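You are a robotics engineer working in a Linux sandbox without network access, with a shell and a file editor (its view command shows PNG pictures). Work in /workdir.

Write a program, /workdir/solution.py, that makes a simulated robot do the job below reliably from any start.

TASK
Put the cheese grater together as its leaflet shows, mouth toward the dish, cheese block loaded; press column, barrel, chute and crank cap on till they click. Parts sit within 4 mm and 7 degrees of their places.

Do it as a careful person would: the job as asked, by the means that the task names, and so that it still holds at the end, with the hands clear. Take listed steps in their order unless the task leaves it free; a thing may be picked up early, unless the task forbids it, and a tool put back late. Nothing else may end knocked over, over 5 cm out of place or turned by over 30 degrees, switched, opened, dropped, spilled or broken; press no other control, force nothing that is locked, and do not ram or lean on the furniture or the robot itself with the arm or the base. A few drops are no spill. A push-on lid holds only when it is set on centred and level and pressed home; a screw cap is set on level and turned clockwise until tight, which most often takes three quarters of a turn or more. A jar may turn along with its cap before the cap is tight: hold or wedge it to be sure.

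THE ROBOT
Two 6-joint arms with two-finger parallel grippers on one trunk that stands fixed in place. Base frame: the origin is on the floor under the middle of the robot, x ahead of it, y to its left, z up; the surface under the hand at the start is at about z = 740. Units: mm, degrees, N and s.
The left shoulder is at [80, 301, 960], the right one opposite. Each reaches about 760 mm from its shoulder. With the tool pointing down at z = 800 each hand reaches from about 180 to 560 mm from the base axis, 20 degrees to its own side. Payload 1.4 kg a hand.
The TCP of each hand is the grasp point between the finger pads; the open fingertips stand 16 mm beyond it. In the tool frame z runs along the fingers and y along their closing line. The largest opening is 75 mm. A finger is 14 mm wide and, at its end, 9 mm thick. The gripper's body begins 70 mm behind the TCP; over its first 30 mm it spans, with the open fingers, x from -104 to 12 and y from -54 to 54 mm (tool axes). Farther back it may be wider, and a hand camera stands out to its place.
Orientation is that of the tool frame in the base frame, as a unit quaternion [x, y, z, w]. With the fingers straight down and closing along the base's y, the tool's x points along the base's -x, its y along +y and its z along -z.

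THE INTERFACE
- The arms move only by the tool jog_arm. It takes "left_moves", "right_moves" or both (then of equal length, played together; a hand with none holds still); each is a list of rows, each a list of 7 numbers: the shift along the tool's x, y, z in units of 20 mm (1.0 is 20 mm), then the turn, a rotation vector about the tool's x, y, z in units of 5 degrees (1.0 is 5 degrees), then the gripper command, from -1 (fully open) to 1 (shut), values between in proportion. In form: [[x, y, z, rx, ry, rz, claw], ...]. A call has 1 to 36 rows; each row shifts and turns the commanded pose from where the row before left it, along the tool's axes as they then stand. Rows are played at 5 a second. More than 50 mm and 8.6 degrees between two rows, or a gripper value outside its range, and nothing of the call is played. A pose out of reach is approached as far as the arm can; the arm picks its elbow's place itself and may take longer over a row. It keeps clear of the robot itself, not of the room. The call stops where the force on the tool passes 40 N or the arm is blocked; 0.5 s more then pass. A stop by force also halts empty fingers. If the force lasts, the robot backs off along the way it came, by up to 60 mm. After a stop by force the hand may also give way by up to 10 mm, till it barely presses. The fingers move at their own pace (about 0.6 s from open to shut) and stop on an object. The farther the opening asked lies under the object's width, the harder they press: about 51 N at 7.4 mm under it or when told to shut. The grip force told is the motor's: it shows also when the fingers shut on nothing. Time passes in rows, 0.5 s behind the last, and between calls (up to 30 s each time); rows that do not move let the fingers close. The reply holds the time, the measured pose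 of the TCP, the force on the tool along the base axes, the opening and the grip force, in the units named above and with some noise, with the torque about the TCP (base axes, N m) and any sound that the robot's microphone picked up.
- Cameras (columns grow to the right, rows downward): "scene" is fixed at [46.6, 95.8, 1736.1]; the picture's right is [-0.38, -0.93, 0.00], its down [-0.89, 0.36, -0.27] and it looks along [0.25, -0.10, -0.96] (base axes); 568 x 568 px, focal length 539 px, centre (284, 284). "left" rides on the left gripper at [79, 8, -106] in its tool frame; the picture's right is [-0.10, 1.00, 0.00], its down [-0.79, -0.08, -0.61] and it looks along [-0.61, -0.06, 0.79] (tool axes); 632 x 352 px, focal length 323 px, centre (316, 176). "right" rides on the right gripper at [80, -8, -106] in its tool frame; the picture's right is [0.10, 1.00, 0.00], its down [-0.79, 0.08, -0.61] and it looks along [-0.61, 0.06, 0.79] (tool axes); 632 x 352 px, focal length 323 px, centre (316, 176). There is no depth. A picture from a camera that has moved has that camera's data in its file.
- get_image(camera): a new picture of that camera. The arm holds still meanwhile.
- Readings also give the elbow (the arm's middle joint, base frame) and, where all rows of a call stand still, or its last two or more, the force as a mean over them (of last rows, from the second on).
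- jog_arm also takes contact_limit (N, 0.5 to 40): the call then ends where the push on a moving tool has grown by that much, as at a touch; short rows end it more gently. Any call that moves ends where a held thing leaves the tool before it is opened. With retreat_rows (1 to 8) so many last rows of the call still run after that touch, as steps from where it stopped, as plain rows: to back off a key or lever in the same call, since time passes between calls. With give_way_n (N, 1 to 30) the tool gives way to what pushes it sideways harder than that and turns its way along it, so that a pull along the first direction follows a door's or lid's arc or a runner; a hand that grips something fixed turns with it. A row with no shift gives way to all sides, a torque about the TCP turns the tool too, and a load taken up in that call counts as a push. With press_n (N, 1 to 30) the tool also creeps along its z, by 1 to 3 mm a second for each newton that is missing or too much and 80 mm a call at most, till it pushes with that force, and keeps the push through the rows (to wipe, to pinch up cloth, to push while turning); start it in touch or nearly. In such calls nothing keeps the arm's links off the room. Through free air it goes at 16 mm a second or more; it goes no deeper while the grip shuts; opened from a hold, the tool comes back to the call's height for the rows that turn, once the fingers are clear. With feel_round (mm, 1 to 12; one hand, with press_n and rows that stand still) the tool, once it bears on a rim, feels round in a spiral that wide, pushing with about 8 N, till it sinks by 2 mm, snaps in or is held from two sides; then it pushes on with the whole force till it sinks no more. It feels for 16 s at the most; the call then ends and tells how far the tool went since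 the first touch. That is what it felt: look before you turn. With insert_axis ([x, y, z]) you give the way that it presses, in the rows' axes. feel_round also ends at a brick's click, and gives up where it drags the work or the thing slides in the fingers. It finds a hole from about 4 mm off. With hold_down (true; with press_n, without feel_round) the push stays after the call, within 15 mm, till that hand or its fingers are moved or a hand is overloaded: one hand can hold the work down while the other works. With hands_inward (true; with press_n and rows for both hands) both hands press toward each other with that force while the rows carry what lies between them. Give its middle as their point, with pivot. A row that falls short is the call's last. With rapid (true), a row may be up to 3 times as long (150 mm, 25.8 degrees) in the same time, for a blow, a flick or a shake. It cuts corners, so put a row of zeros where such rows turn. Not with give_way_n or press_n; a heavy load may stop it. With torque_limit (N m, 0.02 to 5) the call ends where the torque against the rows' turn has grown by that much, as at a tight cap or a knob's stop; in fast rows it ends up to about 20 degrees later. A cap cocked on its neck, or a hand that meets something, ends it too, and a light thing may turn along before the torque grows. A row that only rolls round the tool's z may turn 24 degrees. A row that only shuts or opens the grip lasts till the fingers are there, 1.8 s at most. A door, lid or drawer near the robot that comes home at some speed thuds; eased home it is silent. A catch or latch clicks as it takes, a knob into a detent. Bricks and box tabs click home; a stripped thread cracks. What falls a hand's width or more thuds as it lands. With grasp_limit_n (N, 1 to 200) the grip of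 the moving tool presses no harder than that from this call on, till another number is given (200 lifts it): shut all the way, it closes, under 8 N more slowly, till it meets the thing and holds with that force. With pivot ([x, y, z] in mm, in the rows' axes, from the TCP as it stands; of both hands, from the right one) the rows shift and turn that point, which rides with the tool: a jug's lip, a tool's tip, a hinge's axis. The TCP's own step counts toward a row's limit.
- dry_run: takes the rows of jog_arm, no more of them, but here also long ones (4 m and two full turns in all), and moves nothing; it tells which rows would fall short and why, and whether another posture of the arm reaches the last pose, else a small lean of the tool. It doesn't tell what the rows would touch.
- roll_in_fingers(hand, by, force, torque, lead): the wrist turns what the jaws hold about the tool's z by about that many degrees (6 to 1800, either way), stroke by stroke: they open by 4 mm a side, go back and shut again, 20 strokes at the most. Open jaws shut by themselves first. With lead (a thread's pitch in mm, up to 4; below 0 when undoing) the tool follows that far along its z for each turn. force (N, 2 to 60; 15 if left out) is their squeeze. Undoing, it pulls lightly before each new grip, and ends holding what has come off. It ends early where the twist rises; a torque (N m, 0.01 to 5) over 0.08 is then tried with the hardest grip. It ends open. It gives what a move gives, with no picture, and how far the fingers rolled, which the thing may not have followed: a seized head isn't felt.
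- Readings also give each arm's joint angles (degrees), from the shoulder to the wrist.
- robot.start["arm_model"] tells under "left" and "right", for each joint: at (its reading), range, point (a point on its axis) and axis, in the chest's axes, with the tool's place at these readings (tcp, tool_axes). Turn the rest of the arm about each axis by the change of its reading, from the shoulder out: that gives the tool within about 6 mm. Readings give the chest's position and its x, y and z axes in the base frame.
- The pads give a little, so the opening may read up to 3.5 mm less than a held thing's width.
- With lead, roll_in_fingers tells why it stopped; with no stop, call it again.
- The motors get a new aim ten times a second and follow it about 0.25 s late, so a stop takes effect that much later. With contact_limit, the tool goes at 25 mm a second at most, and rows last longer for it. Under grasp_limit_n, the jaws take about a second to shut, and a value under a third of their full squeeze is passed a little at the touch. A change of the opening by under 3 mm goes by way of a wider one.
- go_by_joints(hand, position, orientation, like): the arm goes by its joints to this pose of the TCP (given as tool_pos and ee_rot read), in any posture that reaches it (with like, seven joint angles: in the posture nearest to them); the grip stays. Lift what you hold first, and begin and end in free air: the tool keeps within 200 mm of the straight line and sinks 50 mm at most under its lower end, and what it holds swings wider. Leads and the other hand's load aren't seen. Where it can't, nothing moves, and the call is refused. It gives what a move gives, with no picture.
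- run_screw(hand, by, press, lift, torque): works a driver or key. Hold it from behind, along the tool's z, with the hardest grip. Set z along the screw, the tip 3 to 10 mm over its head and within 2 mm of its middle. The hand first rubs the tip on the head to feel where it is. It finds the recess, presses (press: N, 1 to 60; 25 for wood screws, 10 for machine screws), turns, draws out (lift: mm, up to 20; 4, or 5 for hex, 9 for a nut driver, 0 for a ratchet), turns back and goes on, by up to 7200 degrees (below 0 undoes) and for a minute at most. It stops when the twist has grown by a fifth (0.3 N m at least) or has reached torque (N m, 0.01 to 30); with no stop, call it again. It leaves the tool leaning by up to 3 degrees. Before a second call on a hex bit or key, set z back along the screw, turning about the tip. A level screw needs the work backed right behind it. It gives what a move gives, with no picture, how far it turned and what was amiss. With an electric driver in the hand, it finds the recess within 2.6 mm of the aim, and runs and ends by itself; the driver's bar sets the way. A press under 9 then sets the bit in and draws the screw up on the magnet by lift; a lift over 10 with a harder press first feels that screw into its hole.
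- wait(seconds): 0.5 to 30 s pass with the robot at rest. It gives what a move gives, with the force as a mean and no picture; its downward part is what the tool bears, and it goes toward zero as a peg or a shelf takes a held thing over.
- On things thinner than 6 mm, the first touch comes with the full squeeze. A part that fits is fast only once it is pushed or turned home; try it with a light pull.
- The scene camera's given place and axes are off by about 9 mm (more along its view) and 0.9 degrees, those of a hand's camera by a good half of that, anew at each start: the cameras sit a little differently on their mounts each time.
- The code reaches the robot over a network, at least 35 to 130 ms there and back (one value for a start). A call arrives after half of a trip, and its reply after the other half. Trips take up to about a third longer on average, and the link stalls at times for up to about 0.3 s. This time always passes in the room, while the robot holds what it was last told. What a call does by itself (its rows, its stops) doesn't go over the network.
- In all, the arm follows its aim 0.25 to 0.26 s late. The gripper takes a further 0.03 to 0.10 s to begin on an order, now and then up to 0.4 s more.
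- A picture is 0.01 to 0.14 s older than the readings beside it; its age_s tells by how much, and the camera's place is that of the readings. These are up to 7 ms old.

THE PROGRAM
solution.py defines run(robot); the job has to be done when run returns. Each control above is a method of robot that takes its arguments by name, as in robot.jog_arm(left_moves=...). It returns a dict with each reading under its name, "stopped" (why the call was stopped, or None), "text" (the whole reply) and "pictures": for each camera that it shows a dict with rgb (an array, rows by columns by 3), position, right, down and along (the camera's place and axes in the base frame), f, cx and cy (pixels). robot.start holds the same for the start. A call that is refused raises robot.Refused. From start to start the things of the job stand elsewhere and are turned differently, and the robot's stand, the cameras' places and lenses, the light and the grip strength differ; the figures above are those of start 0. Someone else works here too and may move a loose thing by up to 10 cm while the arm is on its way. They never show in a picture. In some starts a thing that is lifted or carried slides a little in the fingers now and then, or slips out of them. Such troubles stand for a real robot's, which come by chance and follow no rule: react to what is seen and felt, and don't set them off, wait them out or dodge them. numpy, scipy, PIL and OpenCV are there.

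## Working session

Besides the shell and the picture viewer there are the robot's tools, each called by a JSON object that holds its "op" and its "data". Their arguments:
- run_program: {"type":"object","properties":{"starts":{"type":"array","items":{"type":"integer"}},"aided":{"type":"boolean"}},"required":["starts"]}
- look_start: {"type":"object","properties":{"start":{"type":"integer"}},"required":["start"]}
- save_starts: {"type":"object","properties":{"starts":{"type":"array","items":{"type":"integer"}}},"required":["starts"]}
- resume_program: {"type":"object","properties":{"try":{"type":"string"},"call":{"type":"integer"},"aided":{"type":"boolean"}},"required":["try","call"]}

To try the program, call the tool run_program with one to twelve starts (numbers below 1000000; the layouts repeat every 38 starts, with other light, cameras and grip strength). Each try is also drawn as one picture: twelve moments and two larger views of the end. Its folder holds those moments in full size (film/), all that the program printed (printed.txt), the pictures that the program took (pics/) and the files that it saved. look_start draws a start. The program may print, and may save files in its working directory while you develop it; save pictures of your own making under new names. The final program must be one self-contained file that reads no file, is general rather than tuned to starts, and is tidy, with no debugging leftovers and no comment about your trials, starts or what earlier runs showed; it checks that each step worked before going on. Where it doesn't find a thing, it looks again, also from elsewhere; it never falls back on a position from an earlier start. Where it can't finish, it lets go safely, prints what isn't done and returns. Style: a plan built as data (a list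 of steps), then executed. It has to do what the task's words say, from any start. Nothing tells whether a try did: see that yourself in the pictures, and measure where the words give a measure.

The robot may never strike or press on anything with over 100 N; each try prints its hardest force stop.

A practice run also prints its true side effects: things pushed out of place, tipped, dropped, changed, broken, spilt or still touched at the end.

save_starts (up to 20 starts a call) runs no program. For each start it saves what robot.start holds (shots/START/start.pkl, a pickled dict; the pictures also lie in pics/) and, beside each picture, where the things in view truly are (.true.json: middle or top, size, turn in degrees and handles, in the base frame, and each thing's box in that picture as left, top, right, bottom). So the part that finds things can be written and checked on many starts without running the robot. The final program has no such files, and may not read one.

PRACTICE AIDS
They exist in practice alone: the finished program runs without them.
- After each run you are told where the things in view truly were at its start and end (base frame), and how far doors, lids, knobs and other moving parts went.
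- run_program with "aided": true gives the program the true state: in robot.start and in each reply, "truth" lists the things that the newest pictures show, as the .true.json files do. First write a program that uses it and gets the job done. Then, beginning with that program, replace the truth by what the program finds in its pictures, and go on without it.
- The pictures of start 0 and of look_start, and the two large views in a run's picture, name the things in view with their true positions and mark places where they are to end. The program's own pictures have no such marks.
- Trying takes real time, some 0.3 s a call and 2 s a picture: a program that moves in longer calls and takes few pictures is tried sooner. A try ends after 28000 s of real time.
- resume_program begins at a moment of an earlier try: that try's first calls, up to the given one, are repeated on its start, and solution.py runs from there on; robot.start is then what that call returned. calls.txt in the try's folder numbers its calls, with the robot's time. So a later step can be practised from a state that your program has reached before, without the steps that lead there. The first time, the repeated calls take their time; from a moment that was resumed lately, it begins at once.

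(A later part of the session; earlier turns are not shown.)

```bash
cd /workdir; cat src/z_main.py; wc -l src/*
```

```text
# ---------------------------------------------------------------- the job

@dataclass
class Seat:
    """Where a part goes on its base, and how.

    It fits `at` a pose, again after each `period` of turn, and within `play` of those. Its `tip` goes in by `depth` along
    `way` times its z, and has found the way in after `bite`. The hand takes it on till `left` remains, or `slack` more;
    `finish` names what is done then, with `push` newtons at most. Each of the `searches` for the way in is aimed higher by
    its first figure, and feels round as far as its second. A small part's distance from the camera is hard to tell, so a
    grasp in which it is seen from the side costs `sidelong`."""
    part: str
    base: str
    at: np.ndarray
    period: float
    depth: float
    finish: str
    push: float = 0
    way: int = -1
    bite: float = 4.5
    left: float = 0
    slack: float = np.inf
    tip: tuple = (0, 0, 0)
    play: tuple = (0,)
    searches: tuple = ((0, 2.6), (0, 3.4), (0, 4.2))
    sidelong: float = 0

    def variants(self):
        return self.at @ spin(Z, grid(np.arange(0, 360, self.period), self.play).sum(1))

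    def offset(self, local):
        """How far a part's tip is from its place on the base, and how much the part leans."""
        off = inv(self.at) @ local
        return norm(apply(off, np.array(self.tip)) - self.tip), lean_of(off)

    def holds(self, local):
        return np.all(np.less(self.offset(local), (3.8, 6)))

    def costs(self, grasps):
        """For each variant and grasp: for being turned, for a poor sight of the seat, and for pushing askew."""
        eye = np.array([80, 0, -106])
        ahead = apply(inv(grasps), self.tip + 15 * self.way * Z) - eye
        blind = np.clip(np.degrees(np.arctan2(ahead[:, 0], ahead[:, 2])) + 14, 0, 20) * (self.way < 0)
        sight = 0.5 * blind + self.sidelong * np.interp(unit(apply(grasps, eye))[:, 2], (0.6, 0.92), (1, 0))
        askew = lean_of(self.way * grasps)
        return 0.6 * np.abs(grid(np.arange(0, 360, self.period), self.play)[:, 1:]) + sight + 0.002 * self.push * askew


BENDING, DRUM_HOME = 0.15, 41.4
SQUEEZE = {"cheese": 15, "dish": 20}
SEATS = [
    Seat("dish", "foot", shift(-35.5, 0, 13.1), 30, 7, "lower"),
    Seat("column", "foot", shift(45, 0, 17.6), 90, 19, "drive", push=28),
    Seat("barrel", "foot", shift(41, 0, 71.6), 360, 15, "drive", push=28),
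    Seat("drum", "barrel", shift(-DRUM_HOME, 0, 48) @ spin(Y, 90), 90, 60, "lower", way=1, bite=9, left=9, slack=15,
         tip=(0, 0, 68), play=(0, 5, -5, 12, -12, 25, -25)),
    Seat("crank", "drum", shift(25.2, 0, 76.3), 360, 20, "twist_on", tip=(-25.2, 0, 0)),
    Seat("cap", "drum", shift(z=86), 30, 10, "pinch", push=21, slack=4.2, sidelong=6,
         searches=((0.5, 2.4), (2.5, 2.4), (-1.5, 2.4), (4, 2.4), (1, 3.4))),
    Seat("chute", "barrel", shift(4, 0, 79.2), 180, 7, "drive", push=28),
    Seat("cheese", "chute", shift(z=-7.5), 180, 50.5, "lower", left=32, slack=10),
    Seat("pusher", "chute", shift(z=28.5), 180, 14.5, "lower"),
]


@dataclass(eq=False)
class Step:
    """One step of the plan: what it is for, what does it, and what tells that it is done.

    It may fail `tries` times; after that the job goes on without it if it only `helps`."""
    aim: str
    do: callable
    done: callable
    details: tuple = ()
    tries: int = 6
    helps: bool = False


PLAN = [
    Step("find the parts", Fitter.find_parts, Fitter.parts_found, tries=4),
    Step("stand up the parts that have toppled", Fitter.stand_up, Fitter.all_upright, helps=True),
    Step("stand the foot where both hands can work", Fitter.move_foot, Fitter.foot_stands_well, helps=True),
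    Step("move the parts over which the grater would grow", Fitter.give_grater_room, Fitter.grater_has_room, tries=3, helps=True),
    *[Step(f"put the {seat.part} in its place", Fitter.fit, Fitter.fitted, (seat,), tries=9) for seat in SEATS],
    Step("press the grater straight", Fitter.press_again, Fitter.stands_straight, (SEATS[6],), tries=2, helps=True),
    Step("take the hands away", Fitter.stand_clear, Fitter.hands_clear),
]


def attempt(action, *details):
    """Tells whether an action ran to its end, and prints why if it did not."""
    try:
        action(*details)
        return True
    except Exception as setback:
        print(f"setback: {setback}")
        LOG("SETBACK", None, traceback.format_exc(limit=-6))  # dev
        return False


def run(robot):
    execute(Fitter(robot))


def execute(fitter):
    """Always does the first step that is not done, so that what comes undone is done again."""
    tried = dict.fromkeys(PLAN, 0.0)

    def due(step):
        return not (step.helps and tried[step] >= step.tries or step.done(fitter, *step.details))

    while (step := next(filter(due, PLAN), None)) and tried[step] < step.tries:
        fitter.restlessness = min(4 * int(tried[step]), 10)
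        CHECKPOINT(fitter, step.aim)  # dev
        if attempt(step.do, fitter, *step.details):
            tried[step] += 0.5 if due(step) else 0.15
        else:
            tried[step] += 1
            any(attempt(fitter.recover) for _ in range(4))
    if step:
        attempt(fitter.stand_clear)
        left = [later for later in PLAN if later.details and not later.helps and not later.done(fitter, *later.details)]
        print("not done:", "; ".join(later.aim for later in left or [step]))
    else:
        print("the grater is put together")
   132 src/a_geometry.py
   170 src/b_shape.py
    94 src/c_parts.py
   273 src/d_view.py
   196 src/e_belief.py
   123 src/f_scene.py
   148 src/g_space.py
    98 src/h_grasps.py
   290 src/i_driver.py
   168 src/j_cell.py
   184 src/k_planner.py
   269 src/l_skills.py
   353 src/m_fitting.py
   125 src/z_main.py
  2623 total
```

View /workdir/runs/042_start395/film.png

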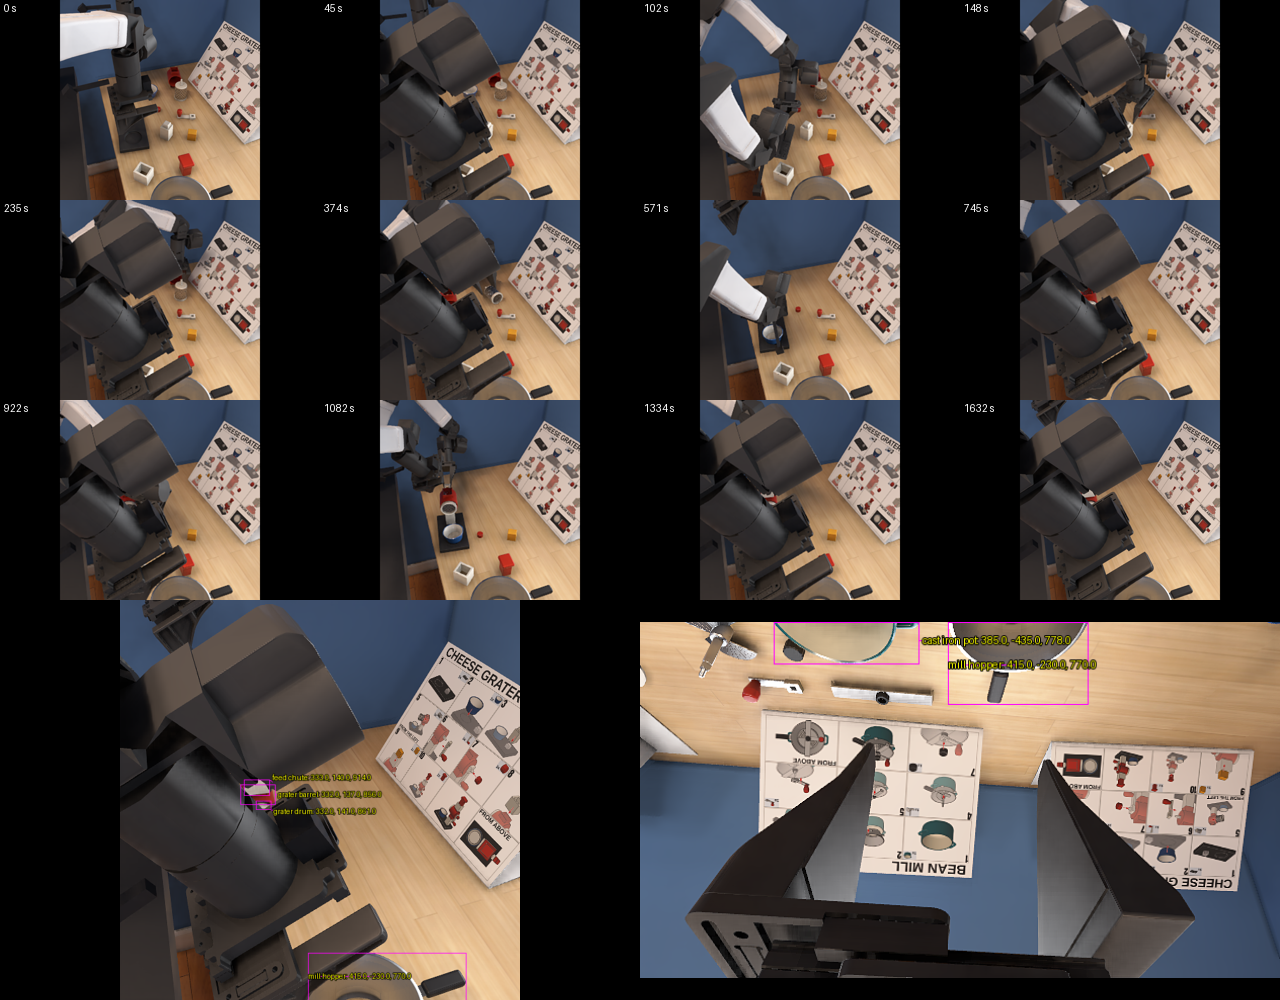

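View /workdir/runs/042_start399/film.png

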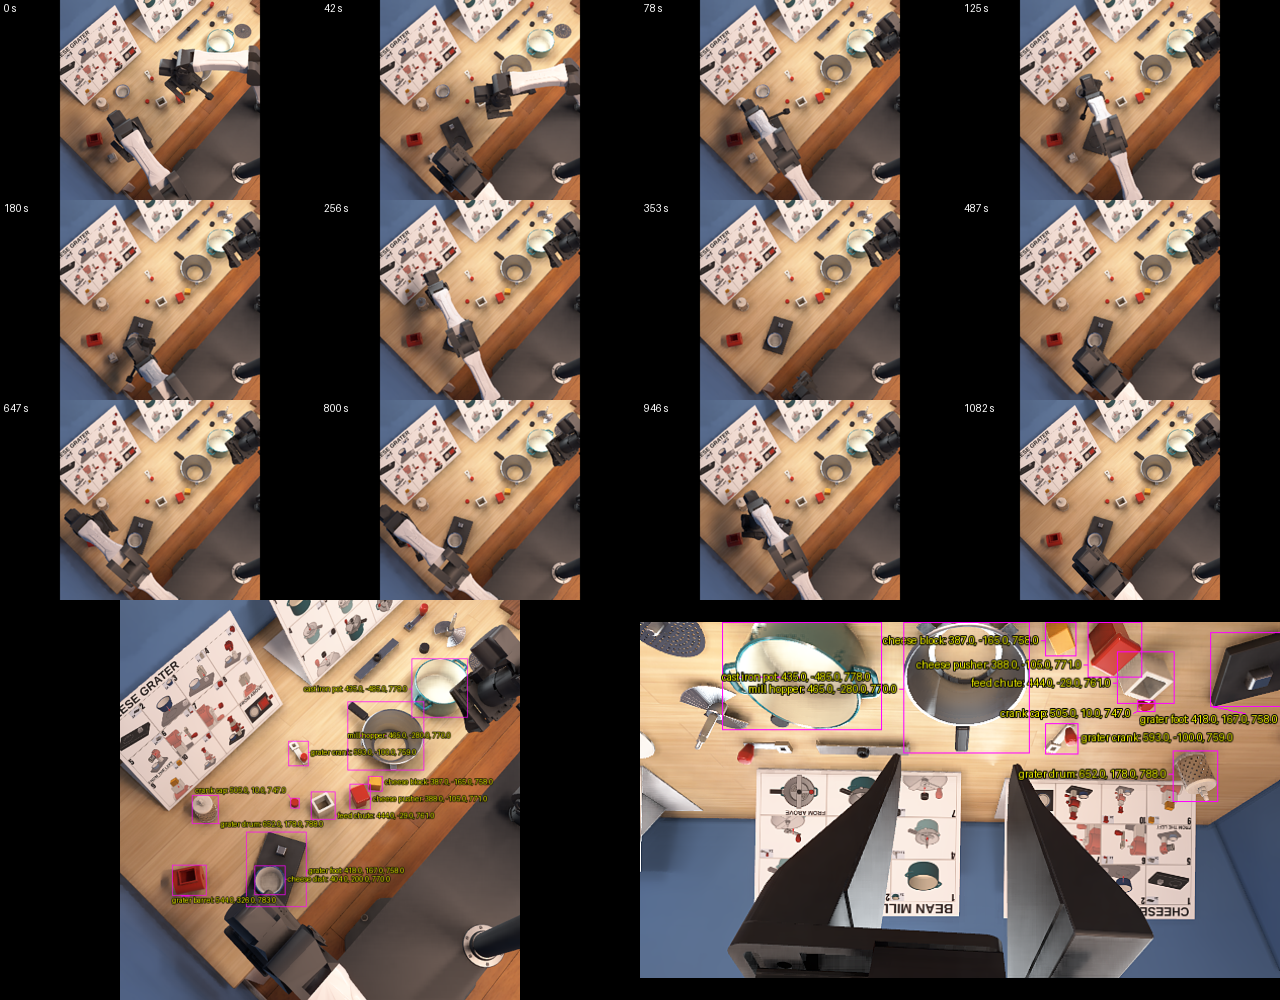

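```bash
cd /workdir; cat src/m_fitting.py
```

```text
# ---------------------------------------------------------------- putting the parts together

class Joining:
    """A held part on its way to its seat."""

    def __init__(self, seat, at, hand, base, clicks):
        self.seat, self.at, self.hand, self.part, self.base, self.clicks = seat, at, hand, hand.held, base, clicks
        self.aside, self.twist, self.backing = np.zeros(3), 0.0, None

    def track(self):
        there, tip = self.base.world() @ self.at, np.array(self.seat.tip, float)
        end = pose(self.aside) @ there @ pose(tip) @ spin(Z, self.twist) @ pose(-tip) @ inv(self.part.local)
        return Track(self.hand, end, self.seat.way * there[:3, 2], apply(self.part.local, tip), self.backing)


class Fitter(Handler):
    def __init__(self, robot):
        super().__init__(robot)
        self.seated, self.snapped, self.pops_before = set(), [], {}

    def listen(self, reply):
        pops = self.pops
        super().listen(reply)
        for part in self.snapped * (self.pops > pops):
            if isinstance(part.bearer, Part):
                self.belief.forget(part.slot, spread(1, 1, 1.5, 2.5, 2.5, 1), 1.0)

    def costs_at(self, seat):
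        """A seat's costs for the grasps of both hands. An arm should not cross the grater to get at its mouth,
        and for a push on the drum the other hand must be able to hold against it."""
        def handicap(hand):
            if seat.part == "drum":
                return 9 * (apply(inv(self.parts["barrel"].world()), shoulder(hand.side))[0] > 0)
            return 99 * (seat.base == "drum" and self.backing_scores(self.other(hand), self.space()).max() < 0)

        return np.hstack([seat.costs(self.grasps[seat.part].poses) + handicap(hand) for hand in self.hands])

    def fetch(self, seat):
        """Gets the part into a hand, held so that it can go on its seat. The more stops it has made, the less it likes another."""
        part, base = self.parts[seat.part], self.parts[seat.base]
        stop_cost = STOP_COST
        for stops in range(6):
            if not self.parts_found():
                self.find_parts()
            if seat.part == "drum":
                self.read_square()
            goals = base.world() @ seat.variants() @ shift(z=-seat.way * seat.left)
            away = -seat.way * goals[0, :3, 2] * (seat.depth - seat.left + 25)
            lift = away if part.bearer else LIFT
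            wish = part, lift, goals, away, self.costs_at(seat), stop_cost
            move = self.choose(*wish)
            if move.score < 22 and self.make_room(wish, move.score):
                continue
            if move.score < -30:
                self.rake(part)
                continue
            self.pick(part, move, lift)
            if move.stop is None:
                return move
            self.set_down(move.hand, move.stop)
            stop_cost += min(stops, 1) * 4
        raise Setback(f"the {part.name} could not be taken the right way")

    def hover(self, joining):
        """Holds the part before its seat, after a look at it from farther off, and looks at the two with both cameras."""
        hand, foot = joining.hand, self.parts["foot"]
        grater, planned = [part for part in self.scene.known() if part is foot or isinstance(part.bearer, Part)], foot.world()
        sightings, depth = sum(part.sightings for part in grater), joining.seat.depth
        farther = [short for short in (depth + 70, depth + 50) if self.has_room(hand, joining.track().at(short))]
        for short in farther[:1] + [depth + 25]:
            track = joining.track()
            self.go(hand, track.at(short))
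            self.inspect(hand)
        self.look_across(hand, apply(track.at(depth + 10), track.point))
        if max(apart(planned, foot.world())) > 10 or sum(part.sightings for part in grater) == sightings:
            foot.sightings = 0
            raise Setback("the grater is not where it was")
        if joining.seat.base == "drum":
            joining.backing = self.back_drum([self.other(hand)])
            joining.clicks = self.clicks
        else:
            self.park(self.other(hand))

    def check_joints(self, joining):
        if any(self.may_be_undone(part) for part in self.snapped if part is not joining.part):
            raise Setback("a joint of the grater has popped open")

    def engage(self, joining):
        """Lines the part up with its seat and takes it in as far as a light push does."""
        hand, seat = joining.hand, joining.seat
        for rise, reach in seat.searches:
            self.check_joints(joining)
            joining.aside = rise * Z
            self.creep(hand, joining.track().at(seat.depth + 9), 9)
            self.inspect(hand)
            track = joining.track()
            self.line_up(track, seat.depth + 2, 0.6, 3.6)
            LOG("press", self, joining, "lined")  # dev
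            self.slide(track, seat.depth - seat.bite - 1.5, 4, 1.5)
            LOG("press", self, joining, "touched")  # dev
            if self.feel_round(track, seat.depth - seat.bite, reach, 2.5 * (seat.period > 30)):
                joining.aside = joining.aside - joining.track().aside()
                self.slide(track, seat.left, 4, 3 if seat.left else 2)
                LOG("press", self, joining, "engaged")  # dev
                if track.left() < seat.left + seat.slack or self.clicks > joining.clicks:
                    return track
            LOG("press", self, joining, "missed")  # dev
            self.relax(hand)
        raise Setback(f"the {seat.part} did not go in")

    def lower(self, joining, track):
        """Lets the part come to rest."""
        if not joining.seat.left:
            self.slide(track, -3, 4, 1.5)
        return track

    def all_clicked(self, part):
        return self.clicks - self.pops >= len({*self.snapped, part})

    def press_home(self, joining, track):
        """Presses harder and harder till this part has clicked, and any that had come undone below it."""
        for _ in range(5):
            if not self.all_clicked(joining.part) or track.left() > 2.5:
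                self.slide(track, -4, joining.seat.push, 1.2)

    def straighten(self, barrel, track):
        """Brings the barrel upright and in line with the foot, half a degree at a time, by the part that is held on it."""
        crooked, turn, pops = barrel.world(), to_step(barrel.local)[3:], self.pops
        barrel.local = pose(barrel.local[:3, 3])
        self.belief.forget(barrel.slot, spread(0.5, 0.5, 1, *(0.3 + np.abs(turn) / 2)), 1.0)
        step = crooked @ spin(unit(turn), -0.5) @ inv(crooked)
        for _ in range(int(2 * norm(turn) - 0.3)):
            if self.pops == pops:
                track.end, track.push = step @ track.end, 5
                self.nudge({track.hand: track.turns(track.short())})
                LOG("slide", self, track)  # dev

    def drive(self, joining, track):
        """Presses the part home, and then firmly straight."""
        self.press_home(joining, track)
        pops = self.pops
        if joining.base.name == "barrel" and self.skew(joining.base) > 1.2:
            LOG("STRAIGHTEN", self, to_step(joining.base.local), _tr("barrel"))  # dev
            self.straighten(joining.base, track)
        self.slide(track, -4, 18, 1.2)
        if self.pops > pops:
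            self.press_home(joining, track)
        return track

    @staticmethod
    def skew(part):
        """How much a part leans on its base, or is twisted there, which counts for less."""
        return max(lean_of(part.local), 0.55 * abs(yaw_of(part.local)))

    def stands_straight(self, seat):
        return self.skew(self.parts[seat.base]) < 2

    def twist_on(self, joining, track):
        """Tries the crank at other turns till it takes the square, and then turns it to hang down."""
        clear = max(track.short() + 2, 10.5)
        for twist in (7, -7, 14, -14, 22, -22, 32, -32, 42, None):
            if track.left() < 4:
                break
            if twist is None:
                raise Setback("the crank did not take the square")
            self.relax(joining.hand)
            self.check_joints(joining)
            joining.twist = twist
            track = joining.track()
            self.line_up(track, clear, 0.8, 3)
            self.slide(track, 0, 4, 1.5)
            LOG("press", self, joining, f"twist {twist}")  # dev
        self.slide(track, -1.5, 4, 1.5)
        self.relax(joining.hand)
        joining.base.roll(joining.twist)
        down = -joining.base.world()[2, :2]
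        joining.twist = np.clip(np.degrees(np.arctan2(down[1], down[0])), -25, 25)
        upright = joining.track()
        if leeway(joining.hand.joints_at(np.array([upright.end, upright.end @ shift(z=-HOVER)]))).min() > 2:
            self.creep(joining.hand, upright.at(track.short()), 3, track.point)
            joining.base.roll(joining.twist)
        joining.twist = 0
        return joining.track()

    def pinch(self, joining, track):
        """Presses the cap on against the other hand; as long as nothing is heard, eases off and presses anew, a little harder."""
        track.backing = joining.backing or self.back_drum([self.other(joining.hand)])
        heard = self.clicks + self.pops
        for newtons in np.linspace(13, joining.seat.push, 3):
            if self.clicks + self.pops > heard or self.clicks > joining.clicks and self.all_clicked(joining.part):
                break
            self.squeeze(track, newtons)
            self.relax(*self.hands)
        return track

    def has_snapped(self, joining, track):
        """Whether the part has clicked on. After a pop the click may have been that other joint's; then a light pull tries the cap."""
        if self.clicks == joining.clicks or self.all_clicked(joining.part):
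            return self.all_clicked(joining.part)
        return not self.pulls_free(track) if track.backing else track.short() < 3.5

    def may_be_undone(self, part):
        """Whether a joint has popped open, and this is the next part to press again: first the uppermost one, then the cap."""
        caps = [snapped for snapped in self.snapped if snapped.name == "cap"]
        uppermost = [snapped for snapped in self.snapped if snapped not in caps][-1:]
        unpressed = [snapped for snapped in uppermost + caps if self.pops > self.pops_before[snapped]]
        return self.clicks - self.pops < len(self.snapped) and part in unpressed[:1]

    def fitted(self, seat):
        part = self.parts[seat.part]
        if part not in self.seated or not isinstance(part.bearer, Part):
            return False
        return part in self.snapped and not self.may_be_undone(part) if seat.push else part.misses < 2 or self.held_fast(part)

    def held_fast(self, part):
        return self.parts["cap" if part.name in ("drum", "crank") else part.name] in self.snapped

    def still_sits(self, seat):
        if seat.part in ("drum", "crank") and not self.held_fast(self.parts[seat.part]):
            self.confirm(seat)
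        return self.fitted(seat)

    def fit(self, seat):
        """Puts a part on its seat; one that is there already is first pressed again, or looked at again.

        After a setback it first makes sure of the parts that could have been knocked off."""
        part, base = self.parts[seat.part], self.parts[seat.base]
        if self.restlessness and not all(map(self.still_sits, SEATS[:SEATS.index(seat)])):
            return
        if part.bearer is base and (part.sightings < 2 or not seat.push):
            self.confirm(seat)
        if part.bearer is base and seat.push and (part in self.snapped or seat.offset(part.local)[0] < 6):
            return self.press_again(seat)
        if part.bearer is base and seat.part == "drum" and not self.fitted(seat):
            self.push_drum_home()
            return self.confirm(seat)
        if self.fitted(seat) or not self.parts_found():
            return
        if seat.part == "crank":
            self.read_square()
        move = self.fetch(seat)
        joining = Joining(seat, seat.variants()[move.goal], move.hand, base, self.clicks)
        self.hover(joining)
        self.complete(joining, self.engage(joining))

    def press_again(self, seat):
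        part = self.parts[seat.part]
        move = self.choose(part, 0 * Z, part.world()[None], 0 * Z, self.costs_at(seat)[0])
        if move.score == -np.inf:
            raise Setback(f"no grasp presses the {part.name} home")
        at = min(seat.variants(), key=lambda at: apart(at, part.local)[1])
        self.seize(part, move)
        joining = Joining(seat, at, move.hand, self.parts[seat.base], self.clicks)
        move.hand.haven = joining.track().at(seat.depth + 25)
        self.complete(joining, joining.track())

    def complete(self, joining, track):
        """Takes an engaged part home, leaves it there and looks how it sits."""
        seat, part = joining.seat, joining.part
        self.pops_before[part] = self.pops
        try:
            track = getattr(self, seat.finish)(joining, track)
        except Setback:
            if track.left() > 3.5 and self.clicks == joining.clicks and part not in self.snapped:
                raise
        LOG("press", self, joining, "finished")  # dev
        self.relax(*self.hands)
        LOG("press", self, joining, "relaxed")  # dev
        if seat.push and part not in self.snapped:
            if self.has_snapped(joining, track):
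                self.snapped.append(part)
            elif seat.part == "cap":
                raise Setback("the cap did not click")
        self.leave(joining, track.short() * (seat.part != "cheese"))
        self.confirm(seat)
        LOG("seated", self, part, joining.at)  # dev

    def leave(self, joining, short):
        """Lets go of a part on its seat and takes the hands away; the drum is first pushed the rest of the way."""
        seat = joining.seat
        joining.part.put(joining.base, joining.at @ shift(z=-seat.way * short), spread(1, 1, 2, 1.5, 1.5, 3))
        self.release(joining.hand)
        self.withdraw(joining.hand)
        self.withdraw(self.other(joining.hand))
        if seat.part == "drum" and "drum" in self.look(joining.hand):
            self.push_drum_home()
        self.loosen()

    def confirm(self, seat):
        """Looks, if need be from several sides, how the part sits. If it is not seen there it has fallen, unless it is the cheese,
        which the chute may hide, and that is not found elsewhere."""
        part = self.parts[seat.part]
        hand = min(self.hands, key=lambda hand: apart(hand.world(), part.world())[0])
        seen = part.name in self.look(hand)
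        for side in spokes(3):
            if seen and seat.holds(part.local):
                break
            self.belief.forget(part.slot, spread(1.5, 1.5, 2, 2, 2, 2) * (1 if seen or seat.push else 4), 1.0)
            self.park(self.other(hand))
            there = part.world()
            seen |= part.name in self.look_at(hand, apply(there, part.shape.middle), 210, side=0.6 * side + Z - seat.way * there[:3, 2])
        if not seen and (part not in self.snapped or self.may_be_undone(part)):
            felt = part.bearer, part.local
            part.lose(toppled=True)
            self.sweep(part.known, 10)
            if not part.known() and part.name == "cheese":
                part.put(*felt, spread(1, 1, 2, 1.5, 1.5, 3))
            elif part in self.snapped:
                self.snapped.remove(part)
        part.misses = 0
        self.seated.discard(part)
        if part.bearer and (seat.holds(part.local) or self.held_fast(part)):
            self.seated.add(part)

    def loosen(self):
        """Allows for what a push may have done to the parts that are together."""
        for part in self.scene.known():
            if part.name == "foot":
                self.belief.forget(part.slot, spread(0.7, 0.7, 0, 0, 0, 0.4), 1.0)
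            elif isinstance(part.bearer, Part):
                self.belief.forget(part.slot, spread(0.5, 0.5, 0.5, 0.5, 0.5, 0.5), 1.0)

    def flange(self):
        return pose(self.parts["drum"].world()[:3, 3], (self.parts["barrel"].world() @ spin(Y, 90))[:3, :3])

    def backing_scores(self, hand, space):
        return self.grasps["flange"].rate(hand, space, self.flange()[None], -20 * self.flange()[:3, 2])[0]

    def push_drum_home(self):
        self.withdraw(self.back_drum(self.hands).hand)

    def back_drum(self, hands):
        """Sets two fingertips against the drum's flange, pushes it home and keeps a light push on it."""
        drum, grasps, axis = self.parts["drum"], self.grasps["flange"], self.flange()[:3, 2]
        spaces = [self.space(hand=hand) for hand in hands]
        if self.other(hands[0]).held:
            spaces[0].balls = np.vstack([spaces[0].balls, carried(pose(-40 * axis), spaces[0].balls)])
        scores = np.array([self.backing_scores(hand, space) for hand, space in zip(hands, spaces)])
        LOG("backing", self, scores.max(1))  # dev
        if scores.max() == -np.inf:
            raise Setback("no hand gets behind the drum")
        side, k = np.unravel_index(scores.argmax(), scores.shape)
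        hand = hands[side]
        self.set_gap(hand, 47)
        self.go(hand, pose(-20 * axis) @ self.flange() @ grasps.poses[k])
        self.look(hand)
        track = Track(hand, self.flange() @ grasps.poses[k], axis, 16 * Z)
        self.line_up(track, 0, 0.9, 7)
        self.slide(track, drum.local[0, 3] + DRUM_HOME - 3.5, 3, 1.3)
        track.end = track.at(track.left())
        drum.local[0, 3] = -DRUM_HOME
        self.belief.forget(drum.slot, spread(0.5, 0.5, 2, 0.5, 0.5, 0), 1.0)
        return track
```

```bash
cd /workdir; cat src/l_skills.py
```

```text
# ---------------------------------------------------------------- handling the parts

class Handler(Planner):
    def read_square(self):
        """Looks at the drum's shaft from close by, and turns the drum's frame to the flats of its square if they are seen."""
        drum, scores = self.parts["drum"], np.zeros(len(ROLLS))
        there = drum.world()
        point, axis = apply(there, 82 * Z), there[:3, 2]
        across = unit(np.cross(axis, Z + 0.3 * X))
        sides = [axis + spoke for spoke in spokes(3)] if axis[2] > 0.7 else [axis + 1.3 * Z + k * across for k in (-0.8, 0.8, 0)]
        for hand in sorted(self.hands, key=lambda hand: norm(point - shoulder(hand.side))):
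            if scores.max() < 0.3 and any(self.viewpoint(hand, point, distance, 0, sides[0]) is not None for distance in (170, 250)):
                self.park(self.other(hand))
                self.set_gap(hand, OPEN)
                for side in sides:
                    if "drum" in self.look_at(hand, point, 170, side=side):
                        scores += self.scene.square_scores(self.view, hand.camera)
                        LOG("square", self, ROLLS[scores.argmax()], scores.max())  # dev
        if scores.any() and drum.known():
            drum.roll(ROLLS[scores.argmax()])
        turns = drum.world() @ spin(Z, (0, 90, 180, 270))
        drum.roll(90 * turns[:, 2, 0].argmin())
        LOG("rolled", self, drum)  # dev

    def seize(self, part, move):
        """Brings the fingers round a part, looking on the way, and shuts them."""
        hand, planned = move.hand, part.world()

        def track():
            end = part.world() @ move.grasp
            return Track(hand, end, end[:3, 2], np.zeros(3))

        self.park(self.other(hand))
        self.set_gap(hand, move.gap)
        self.go(hand, track().at(HOVER))
        for back, seek in ((24, [part.name] * (part.name != "drum" and part.bearer is None)), (0, [])):
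            unseen = part.name not in self.look(hand, seek) and back > 0
            if unseen and (part.misses or not self.restlessness) or max(apart(planned, part.world())) > 12:
                part.sightings = 1
                raise Setback(f"the {part.name} is not seen where it was")
            try:
                self.line_up(track(), back, 2.0 if back else 0.9, 16 if back else 8)
            except Setback:
                move.grasps.shun(move.grasp)
                raise
        self.set_gap(hand, 0, grasp_limit_n=SQUEEZE.get(part.name, 200))
        if not -5 < hand.gap - move.width < 3:
            move.grasps.shun(move.grasp)
            self.set_gap(hand, move.gap)
            part.sightings = 1
            raise Setback(f"the {part.name} was not caught")
        hand.held, hand.grip, hand.move, move.origin = part, hand.gap, move, planned
        in_pads = to_step(inv(hand.world()) @ part.world() @ move.grasp) * (1, 0, 1, 0, 1, 0)
        play, into = 0.3 if move.grasps.flats[move.index] else 1.8, adjoint(move.grasp)
        part.put(hand, from_step(in_pads) @ inv(move.grasp), into @ spread(1, 0.5, 1, play, 1.5, play) @ into.T)

    def pick(self, part, move, away):
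        self.seize(part, move)
        move.hand.haven = pose(away) @ move.hand.world()
        self.creep(move.hand, move.hand.haven, 23)
        self.inspect(move.hand)

    def sees_held(self, hand):
        """Looks at what the hand holds, and lower down if it is not where it was."""
        part, was, down = hand.held, hand.held.local, -hand.world()[2, :3]
        for drop, slide in ((0, 1.2), (0, 5), (12, 5), (24, 5), (36, 5), (48, 5)):
            if hand.notice_loss():
                raise Setback(f"the {part.name} slipped from the fingers")
            part.local, into = pose(drop * down) @ was, adjoint(inv(was))
            self.belief.forget(part.slot, into @ spread(slide, 0.2, slide, 0.15 * slide, 2 * slide, 0.15 * slide) @ into.T, 1.0)
            if part.name in self.look(hand):
                return True
        part.local = was
        return False

    def inspect(self, hand):
        if not self.sees_held(hand):
            raise Setback(f"the {hand.held.name} is not seen in the fingers")
        if abs(hand.gap - hand.grip) > 2.5 or norm(apply(hand.held.local, hand.move.grasp[:3, 3])) > 10:
            raise Setback(f"the {hand.held.name} has slid in the fingers")

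    def release(self, hand):
        self.set_gap(hand, hand.move.gap)
        hand.held, hand.haven = None, hand.world() @ shift(z=-HOVER)

    def withdraw(self, hand):
        if apart(hand.world(), hand.haven)[0] > 4:
            self.creep(hand, hand.haven, 19)

    def set_down(self, hand, there):
        """Lowers the held part to a pose on the table. If it is not seen, or has turned too far in the fingers for that,
        the hand comes down as planned and feels for the table. If something is in the way, all parts must be looked for again."""
        part, move = hand.held, hand.move

        def way_down():
            seen, end = self.sees_held(hand), there @ inv(part.local)
            joints = hand.joints_at(np.array([end, end @ shift(z=-HOVER)]))
            balls = arm_balls(hand.frames_at(joints[0]), finger_balls(hand.gap))
            exact = seen and leeway(joints).min() > 0 and self.space([part]).clearance(balls) > -6
            end = end if exact else there @ move.grasp
            return Track(hand, end, -Z, apply(inv(end) @ there, part.shape.middle)), 3 if exact else 55

        down, short = way_down()
        self.go(hand, down.at(short + 40))
        down, short = way_down()
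        if move.balked or self.room_for(part, there) > -3:
            attempt(self.line_up, down, short, 1.5, 14)
            attempt(self.slide, down, -4, 4 if short > 3 else 2, 2)
            self.relax(hand)
        if down.short() > short + 6 and not move.balked and not hand.notice_loss():
            move.balked = True
            for other in (self.parts["foot"], *self.loose()):
                other.sightings = min(other.sightings, 1)
            raise Setback(f"something is in the way of the {part.name}")
        self.release(hand)
        part.lay(there, 3, 3)
        self.withdraw(hand)
        if part.name not in self.look(hand, [part.name] * (part.name != "drum")):
            part.sightings = 0

    def put_away(self, hand):
        """Sets what the hand holds down on a free spot."""
        part, move = hand.held, hand.move
        self.park(self.other(hand))
        for places in self.stops(part):
            scores = move.grasps.rate(hand, self.space([part]), places, LIFT)[:, move.index]
            if scores.max() > 0:
                return self.set_down(hand, places[scores.argmax()])
        self.set_down(hand, move.origin)

    def set_aside(self, part, stand, shunned=None):
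        """Moves a loose part to a spot from which it can be taken with the grater on this stand; tells whether anything moved."""
        goals, reach = np.zeros((0, 4, 4)), np.zeros(0)
        for places in self.stops(part, shunned):
            places = places[places[:, 2, 2] > 0.99]
            goals, reach = np.vstack([goals, places]), np.r_[reach, self.reach_later(part, places, stand)]
            if np.sum(reach > 34) > 2 * len(places):
                break
        return self.shift_part(part, goals, np.minimum(36 - reach, 99), -10)

    def shift_part(self, part, goals, costs, least):
        """Carries a loose part to the best of these poses on the table, or to a stop on the way, if that scores enough."""
        wish = part, LIFT, goals, LIFT, costs[:, None]
        if not len(goals):
            return False
        move = self.choose(*wish)
        if move.score < 8 and self.make_room(wish, move.score):
            return True
        if move.score > least:
            self.pick(part, move, LIFT)
            self.set_down(move.hand, goals[move.goal] if move.stop is None else move.stop)
        return move.score > least

    def make_room(self, wish, score):
        """Sets aside a loose part without which a carry would be much easier; tells whether there was one."""
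        part, _, goals, *_ = wish
        others = [other for other in self.loose() if other is not part and other not in self.waiting]
        others = sorted(others, key=lambda other: min(apart(other.world(), there)[0] for there in (part.world(), goals[0])))[:4]
        if not others or self.choose(*wish, without=others).score <= score + 6:
            return False
        for count in range(1, len(others) + 1):
            move = self.choose(*wish, without=others[:count])
            if move.score > score + 6:
                hands = carried(move.tools, np.vstack([PALM_BALLS, (0, 0, -20, 45), (-70, 0, -55, 40)])).reshape(-1, 4)
                self.waiting.append(part)
                try:
                    return self.set_aside(others[count - 1], self.parts["foot"].world(), hands)
                finally:
                    self.waiting.pop()
        return False

    def rake(self, part):
        """Sets the shut fingertips on a part that is hard to get at, and drags it toward the open."""
        hand, tool, drag = self.choose_drag(part)
        planned = part.world()[:3, 3]
        self.park(self.other(hand))
        self.set_gap(hand, 0)
        self.go(hand, pose(LIFT) @ tool)
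        self.look(hand)
        track = Track(hand, pose(part.world()[:3, 3] - planned) @ tool, -Z, 16 * Z)
        part.local = pose(drag) @ part.local
        part.lose(toppled=True)
        attempt(self.line_up, track, 6, 1.2, 14)
        self.slide(track, -9, 5, 1.5)
        for _ in range(10):
            if norm(track.aside()) < 8:
                track.end = pose(drag / 10) @ track.end
                self.nudge({hand: track.turns(max(track.short() - 0.3, -9))})
                LOG("slide", self, track)  # dev
        self.relax(hand)
        hand.haven = pose(LIFT) @ hand.world()
        self.withdraw(hand)
        self.set_gap(hand, OPEN)

    def toppled(self):
        return [part for part in self.loose() if part.name != "drum" and lean_of(part.world()) > 60]

    def all_upright(self):
        return not self.toppled()

    def stand_up(self):
        """Turns a toppled part as far toward upright as a hand can, and lets it settle on a free spot."""
        part = self.toppled()[0]
        spots = np.array([*islice(self.spots(part, part.shape.radius + 10), 3)]).reshape(-1, 1, 4, 4)
        for leans in np.array([(0, 13, 26), (39, 50, 62), (88, 102, 117)])[:3 if lean_of(part.world()) > 120 else 2]:
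            turns = YAWS[:, None, None] @ pose(rotation=turning(spokes(4)[:, None] * leans[:, None]))
            goals = (spots @ part.shape.resting(turns.reshape(-1, 4, 4))).reshape(-1, 4, 4)
            if self.shift_part(part, goals, 0.2 * (lean_of(goals) - leans[0]), 10 - self.restlessness):
                return
        self.rake(part)

    def grater_has_room(self):
        return self.parts["dish"].bearer is not None or not self.hemmed_in()

    def give_grater_room(self):
        if not any(self.set_aside(part, self.parts["foot"].world()) for part in self.hemmed_in()):
            raise Setback("a part is in the grater's way and cannot be moved")

    def foot_stands_well(self):
        foot = self.parts["foot"]
        return self.parts["column"].bearer is foot or self.ease(foot.world()) > 24

    def move_foot(self):
        """Drags the foot by its peg as far as the grip holds, or first clears a part out of its way."""
        foot = self.parts["foot"]
        move, way, blockers = self.choose_stand()
        LOG("stand", self, way[0], way[-1], blockers)  # dev
        swept = carried(way, grid(np.linspace(-70, 70, 7), (-35, 0, 35), [8], [15])).reshape(-1, 4)
        if blockers:
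            if not self.set_aside(blockers[0], way[-1], swept):
                raise Setback(f"the {blockers[0].name} is in the foot's way and cannot be moved")
            return
        hand = move.hand
        self.seize(foot, move)
        start, count = foot.world(), int(np.add(*apart(way[0], way[-1])) / 8) + 1
        for there in dragging(start, standing(*way[-1, :2, 3], yaw_of(way[-1])), [*np.arange(1, count) / count, 1, 1]):
            self.nudge({hand: hand.turns_for(shift(z=1) @ there @ inv(foot.local), 0 * Z) + hand.lag - hand.idle_lag()})
            if abs(hand.gap - hand.grip) > 2:
                break
        self.let_go_of_foot(hand)
        self.withdraw(hand)
        self.look(hand, ["foot"])

    def let_go_of_foot(self, hand):
        foot = hand.held
        self.relax(hand)
        foot.lay(standing(*foot.world()[:2, 3], yaw_of(foot.world())), 4, 4)
        foot.sightings = 0
        self.release(hand)

    def recover(self):
        """Gets both hands empty and into free air. Before a part is set down, those that have gone missing are looked for."""
        self.relax(*self.hands)
        for hand in self.hands:
            if hand.held is self.parts["foot"]:
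                self.let_go_of_foot(hand)
            hand.notice_loss()
            self.withdraw(hand)
        for hand in self.hands:
            if hand.held:
                attempt(self.find_parts)
                self.put_away(hand)

    def hands_clear(self):
        return all(not hand.held and np.abs(hand.q - REST).max() <= 5 for hand in self.hands)

    def stand_clear(self):
        for hand in self.hands:
            self.park(hand)
```

```bash
cd /workdir; export OMP_NUM_THREADS=1 OPENBLAS_NUM_THREADS=1; cat dev/pics.py; python dev/pics.py 042_start399 list 160 400; echo; python dev/pics.py 042_start395 list 60 260;  python dev/pics.py 042_start395 list 1400 1700
```

```text
"""python dev/pics.py RUN list [t0 t1] | python dev/pics.py RUN call call ..."""
import sys,glob,os,cv2,numpy as np
run=sys.argv[1]
C=[(int(l.split()[0]),float(l.split()[1])) for l in open(f'/workdir/runs/{run}/calls.txt') if 'get_image' in l]
F=sorted([f for f in glob.glob(f'/workdir/runs/{run}/pics/*.png') if not os.path.basename(f).startswith('000')],key=lambda f:int(os.path.basename(f).split('_')[0]))
if sys.argv[2]=='list':
    a,b=(map(float,sys.argv[3:5]) if len(sys.argv)>3 else (0,1e9))
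    print(' '.join(f"{c}{os.path.basename(f).split('_')[1][0]}@{t:.0f}" for (c,t),f in zip(C,F) if a<=t<=b))
else:
    ims=[]
    for c in map(int,sys.argv[2:]):
        k=[x for x,_ in C].index(c); im=cv2.imread(F[k]); cv2.putText(im,f"{c}{os.path.basename(F[k]).split('_')[1][0]}",(4,18),0,.6,(0,0,255),2); ims.append(im)
    n=2 if len(ims)<=4 else 3
    while len(ims)%n: ims.append(0*ims[0])
    im=np.vstack([np.hstack(ims[i:i+n]) for i in range(0,len(ims),n)])
    cv2.imwrite('/workdir/view/a.png',im)
139l@180 143l@186 147l@190 157l@201 160l@206 163l@209 166r@219 175l@232 178l@237 197l@263 201r@272 204l@277 206l@279 208l@281 212l@286 221l@295 223l@296 225l@297 227l@299 229l@300 231l@301 239l@309 241l@310 243l@312 245l@313 247l@314 249l@316 251l@317 253l@319 255l@320 257l@322 259l@323 261l@324 263l@326 265l@327 267l@328 269l@330 271l@331 273l@332 276l@336 278l@337 280l@338 282l@339 284l@340 286l@341 288l@343 290l@344 292l@345 294l@346 296l@347 298l@348 300l@350 302l@351 304l@352 306l@353 308l@354 310l@355 312l@356 314l@358 316l@359 318l@360 320l@361 322l@362 324l@363 326l@374 328l@375 330l@376 332l@377 334l@378 336l@379 338l@381 340l@382 342l@383 344l@384 346l@385 348l@386 357l@396 359l@397 361l@398 363l@399

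47l@61 51l@69 56l@74 66l@86 69l@93 72l@96 75r@103 80l@111 108l@140 112l@149 117l@154 125l@162 128l@169 131l@173 134r@179 140l@188 167l@217 171l@223 176l@229 184l@237 187l@243 190l@247 193r@252
1103l@1425 1107l@1436 1112l@1441 1120l@1450 1123l@1455 1126l@1458 1129r@1463 1134l@1471 1161l@1499 1165l@1507 1170l@1512 1178l@1520 1181l@1526 1184l@1529 1187r@1534 1192l@1542 1223l@1574 1227l@1587 1232l@1592 1262l@1625
```

```bash
cd /workdir; awk '{print substr($0,1,170)}' runs/042_start399/calls.txt | sed -n '1,3p'; grep -n -i "stop" runs/042_start399/calls.txt | cut -c1-220 | head -20
```

```text
1 2.5 s jog_arm
2 3.2 s jog_arm
3 3.3 s get_image
```

```bash
cd /workdir; export OMP_NUM_THREADS=1 OPENBLAS_NUM_THREADS=1; rm -f view/*.png; python dev/pics.py 042_start399 139 143 147 157 160 163 175 178 197; mv view/a.png view/b.png; python dev/pics.py 042_start395 108 131 134 193 1126 1129 1184 1187 1227; mv view/a.png view/c.png; sed -n '139,200p' runs/042_start399/calls.txt | tr '\n' ';'
```

```text
139 179.7 s get_image;140 181.9 s jog_arm;141 185.4 s jog_arm;142 186.2 s jog_arm;143 186.3 s get_image;144 188.3 s jog_arm;145 189.5 s jog_arm;146 190.3 s jog_arm;147 190.4 s get_image;148 192.1 s jog_arm;149 193.0 s jog_arm;150 194.0 s jog_arm;151 195.0 s jog_arm;152 196.0 s jog_arm;153 197.4 s jog_arm;154 198.6 s jog_arm;155 200.3 s jog_arm;156 201.1 s jog_arm;157 201.1 s get_image;158 205.1 s jog_arm;159 205.9 s jog_arm;160 206.0 s get_image;161 208.5 s jog_arm;162 209.3 s jog_arm;163 209.4 s get_image;164 218.5 s jog_arm;165 219.2 s jog_arm;166 219.3 s get_image;167 225.2 s jog_arm;168 226.2 s jog_arm;169 227.2 s jog_arm;170 228.2 s jog_arm;171 229.2 s jog_arm;172 230.2 s jog_arm;173 231.4 s jog_arm;174 232.4 s jog_arm;175 232.5 s get_image;176 236.2 s jog_arm;177 236.9 s jog_arm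;178 237.0 s get_image;179 239.6 s jog_arm;180 241.2 s jog_arm;181 242.6 s jog_arm;182 244.0 s jog_arm;183 244.9 s jog_arm;184 245.9 s jog_arm;185 246.9 s jog_arm;186 247.9 s jog_arm;187 249.1 s jog_arm;188 250.1 s jog_arm;189 251.1 s jog_arm;190 252.0 s jog_arm;191 253.0 s jog_arm;192 254.0 s jog_arm;193 255.8 s jog_arm;194 258.8 s jog_arm;195 262.0 s jog_arm;196 262.8 s jog_arm;197 262.9 s get_image;198 267.0 s jog_arm;199 270.7 s jog_arm;200 271.5 s jog_arm;
```

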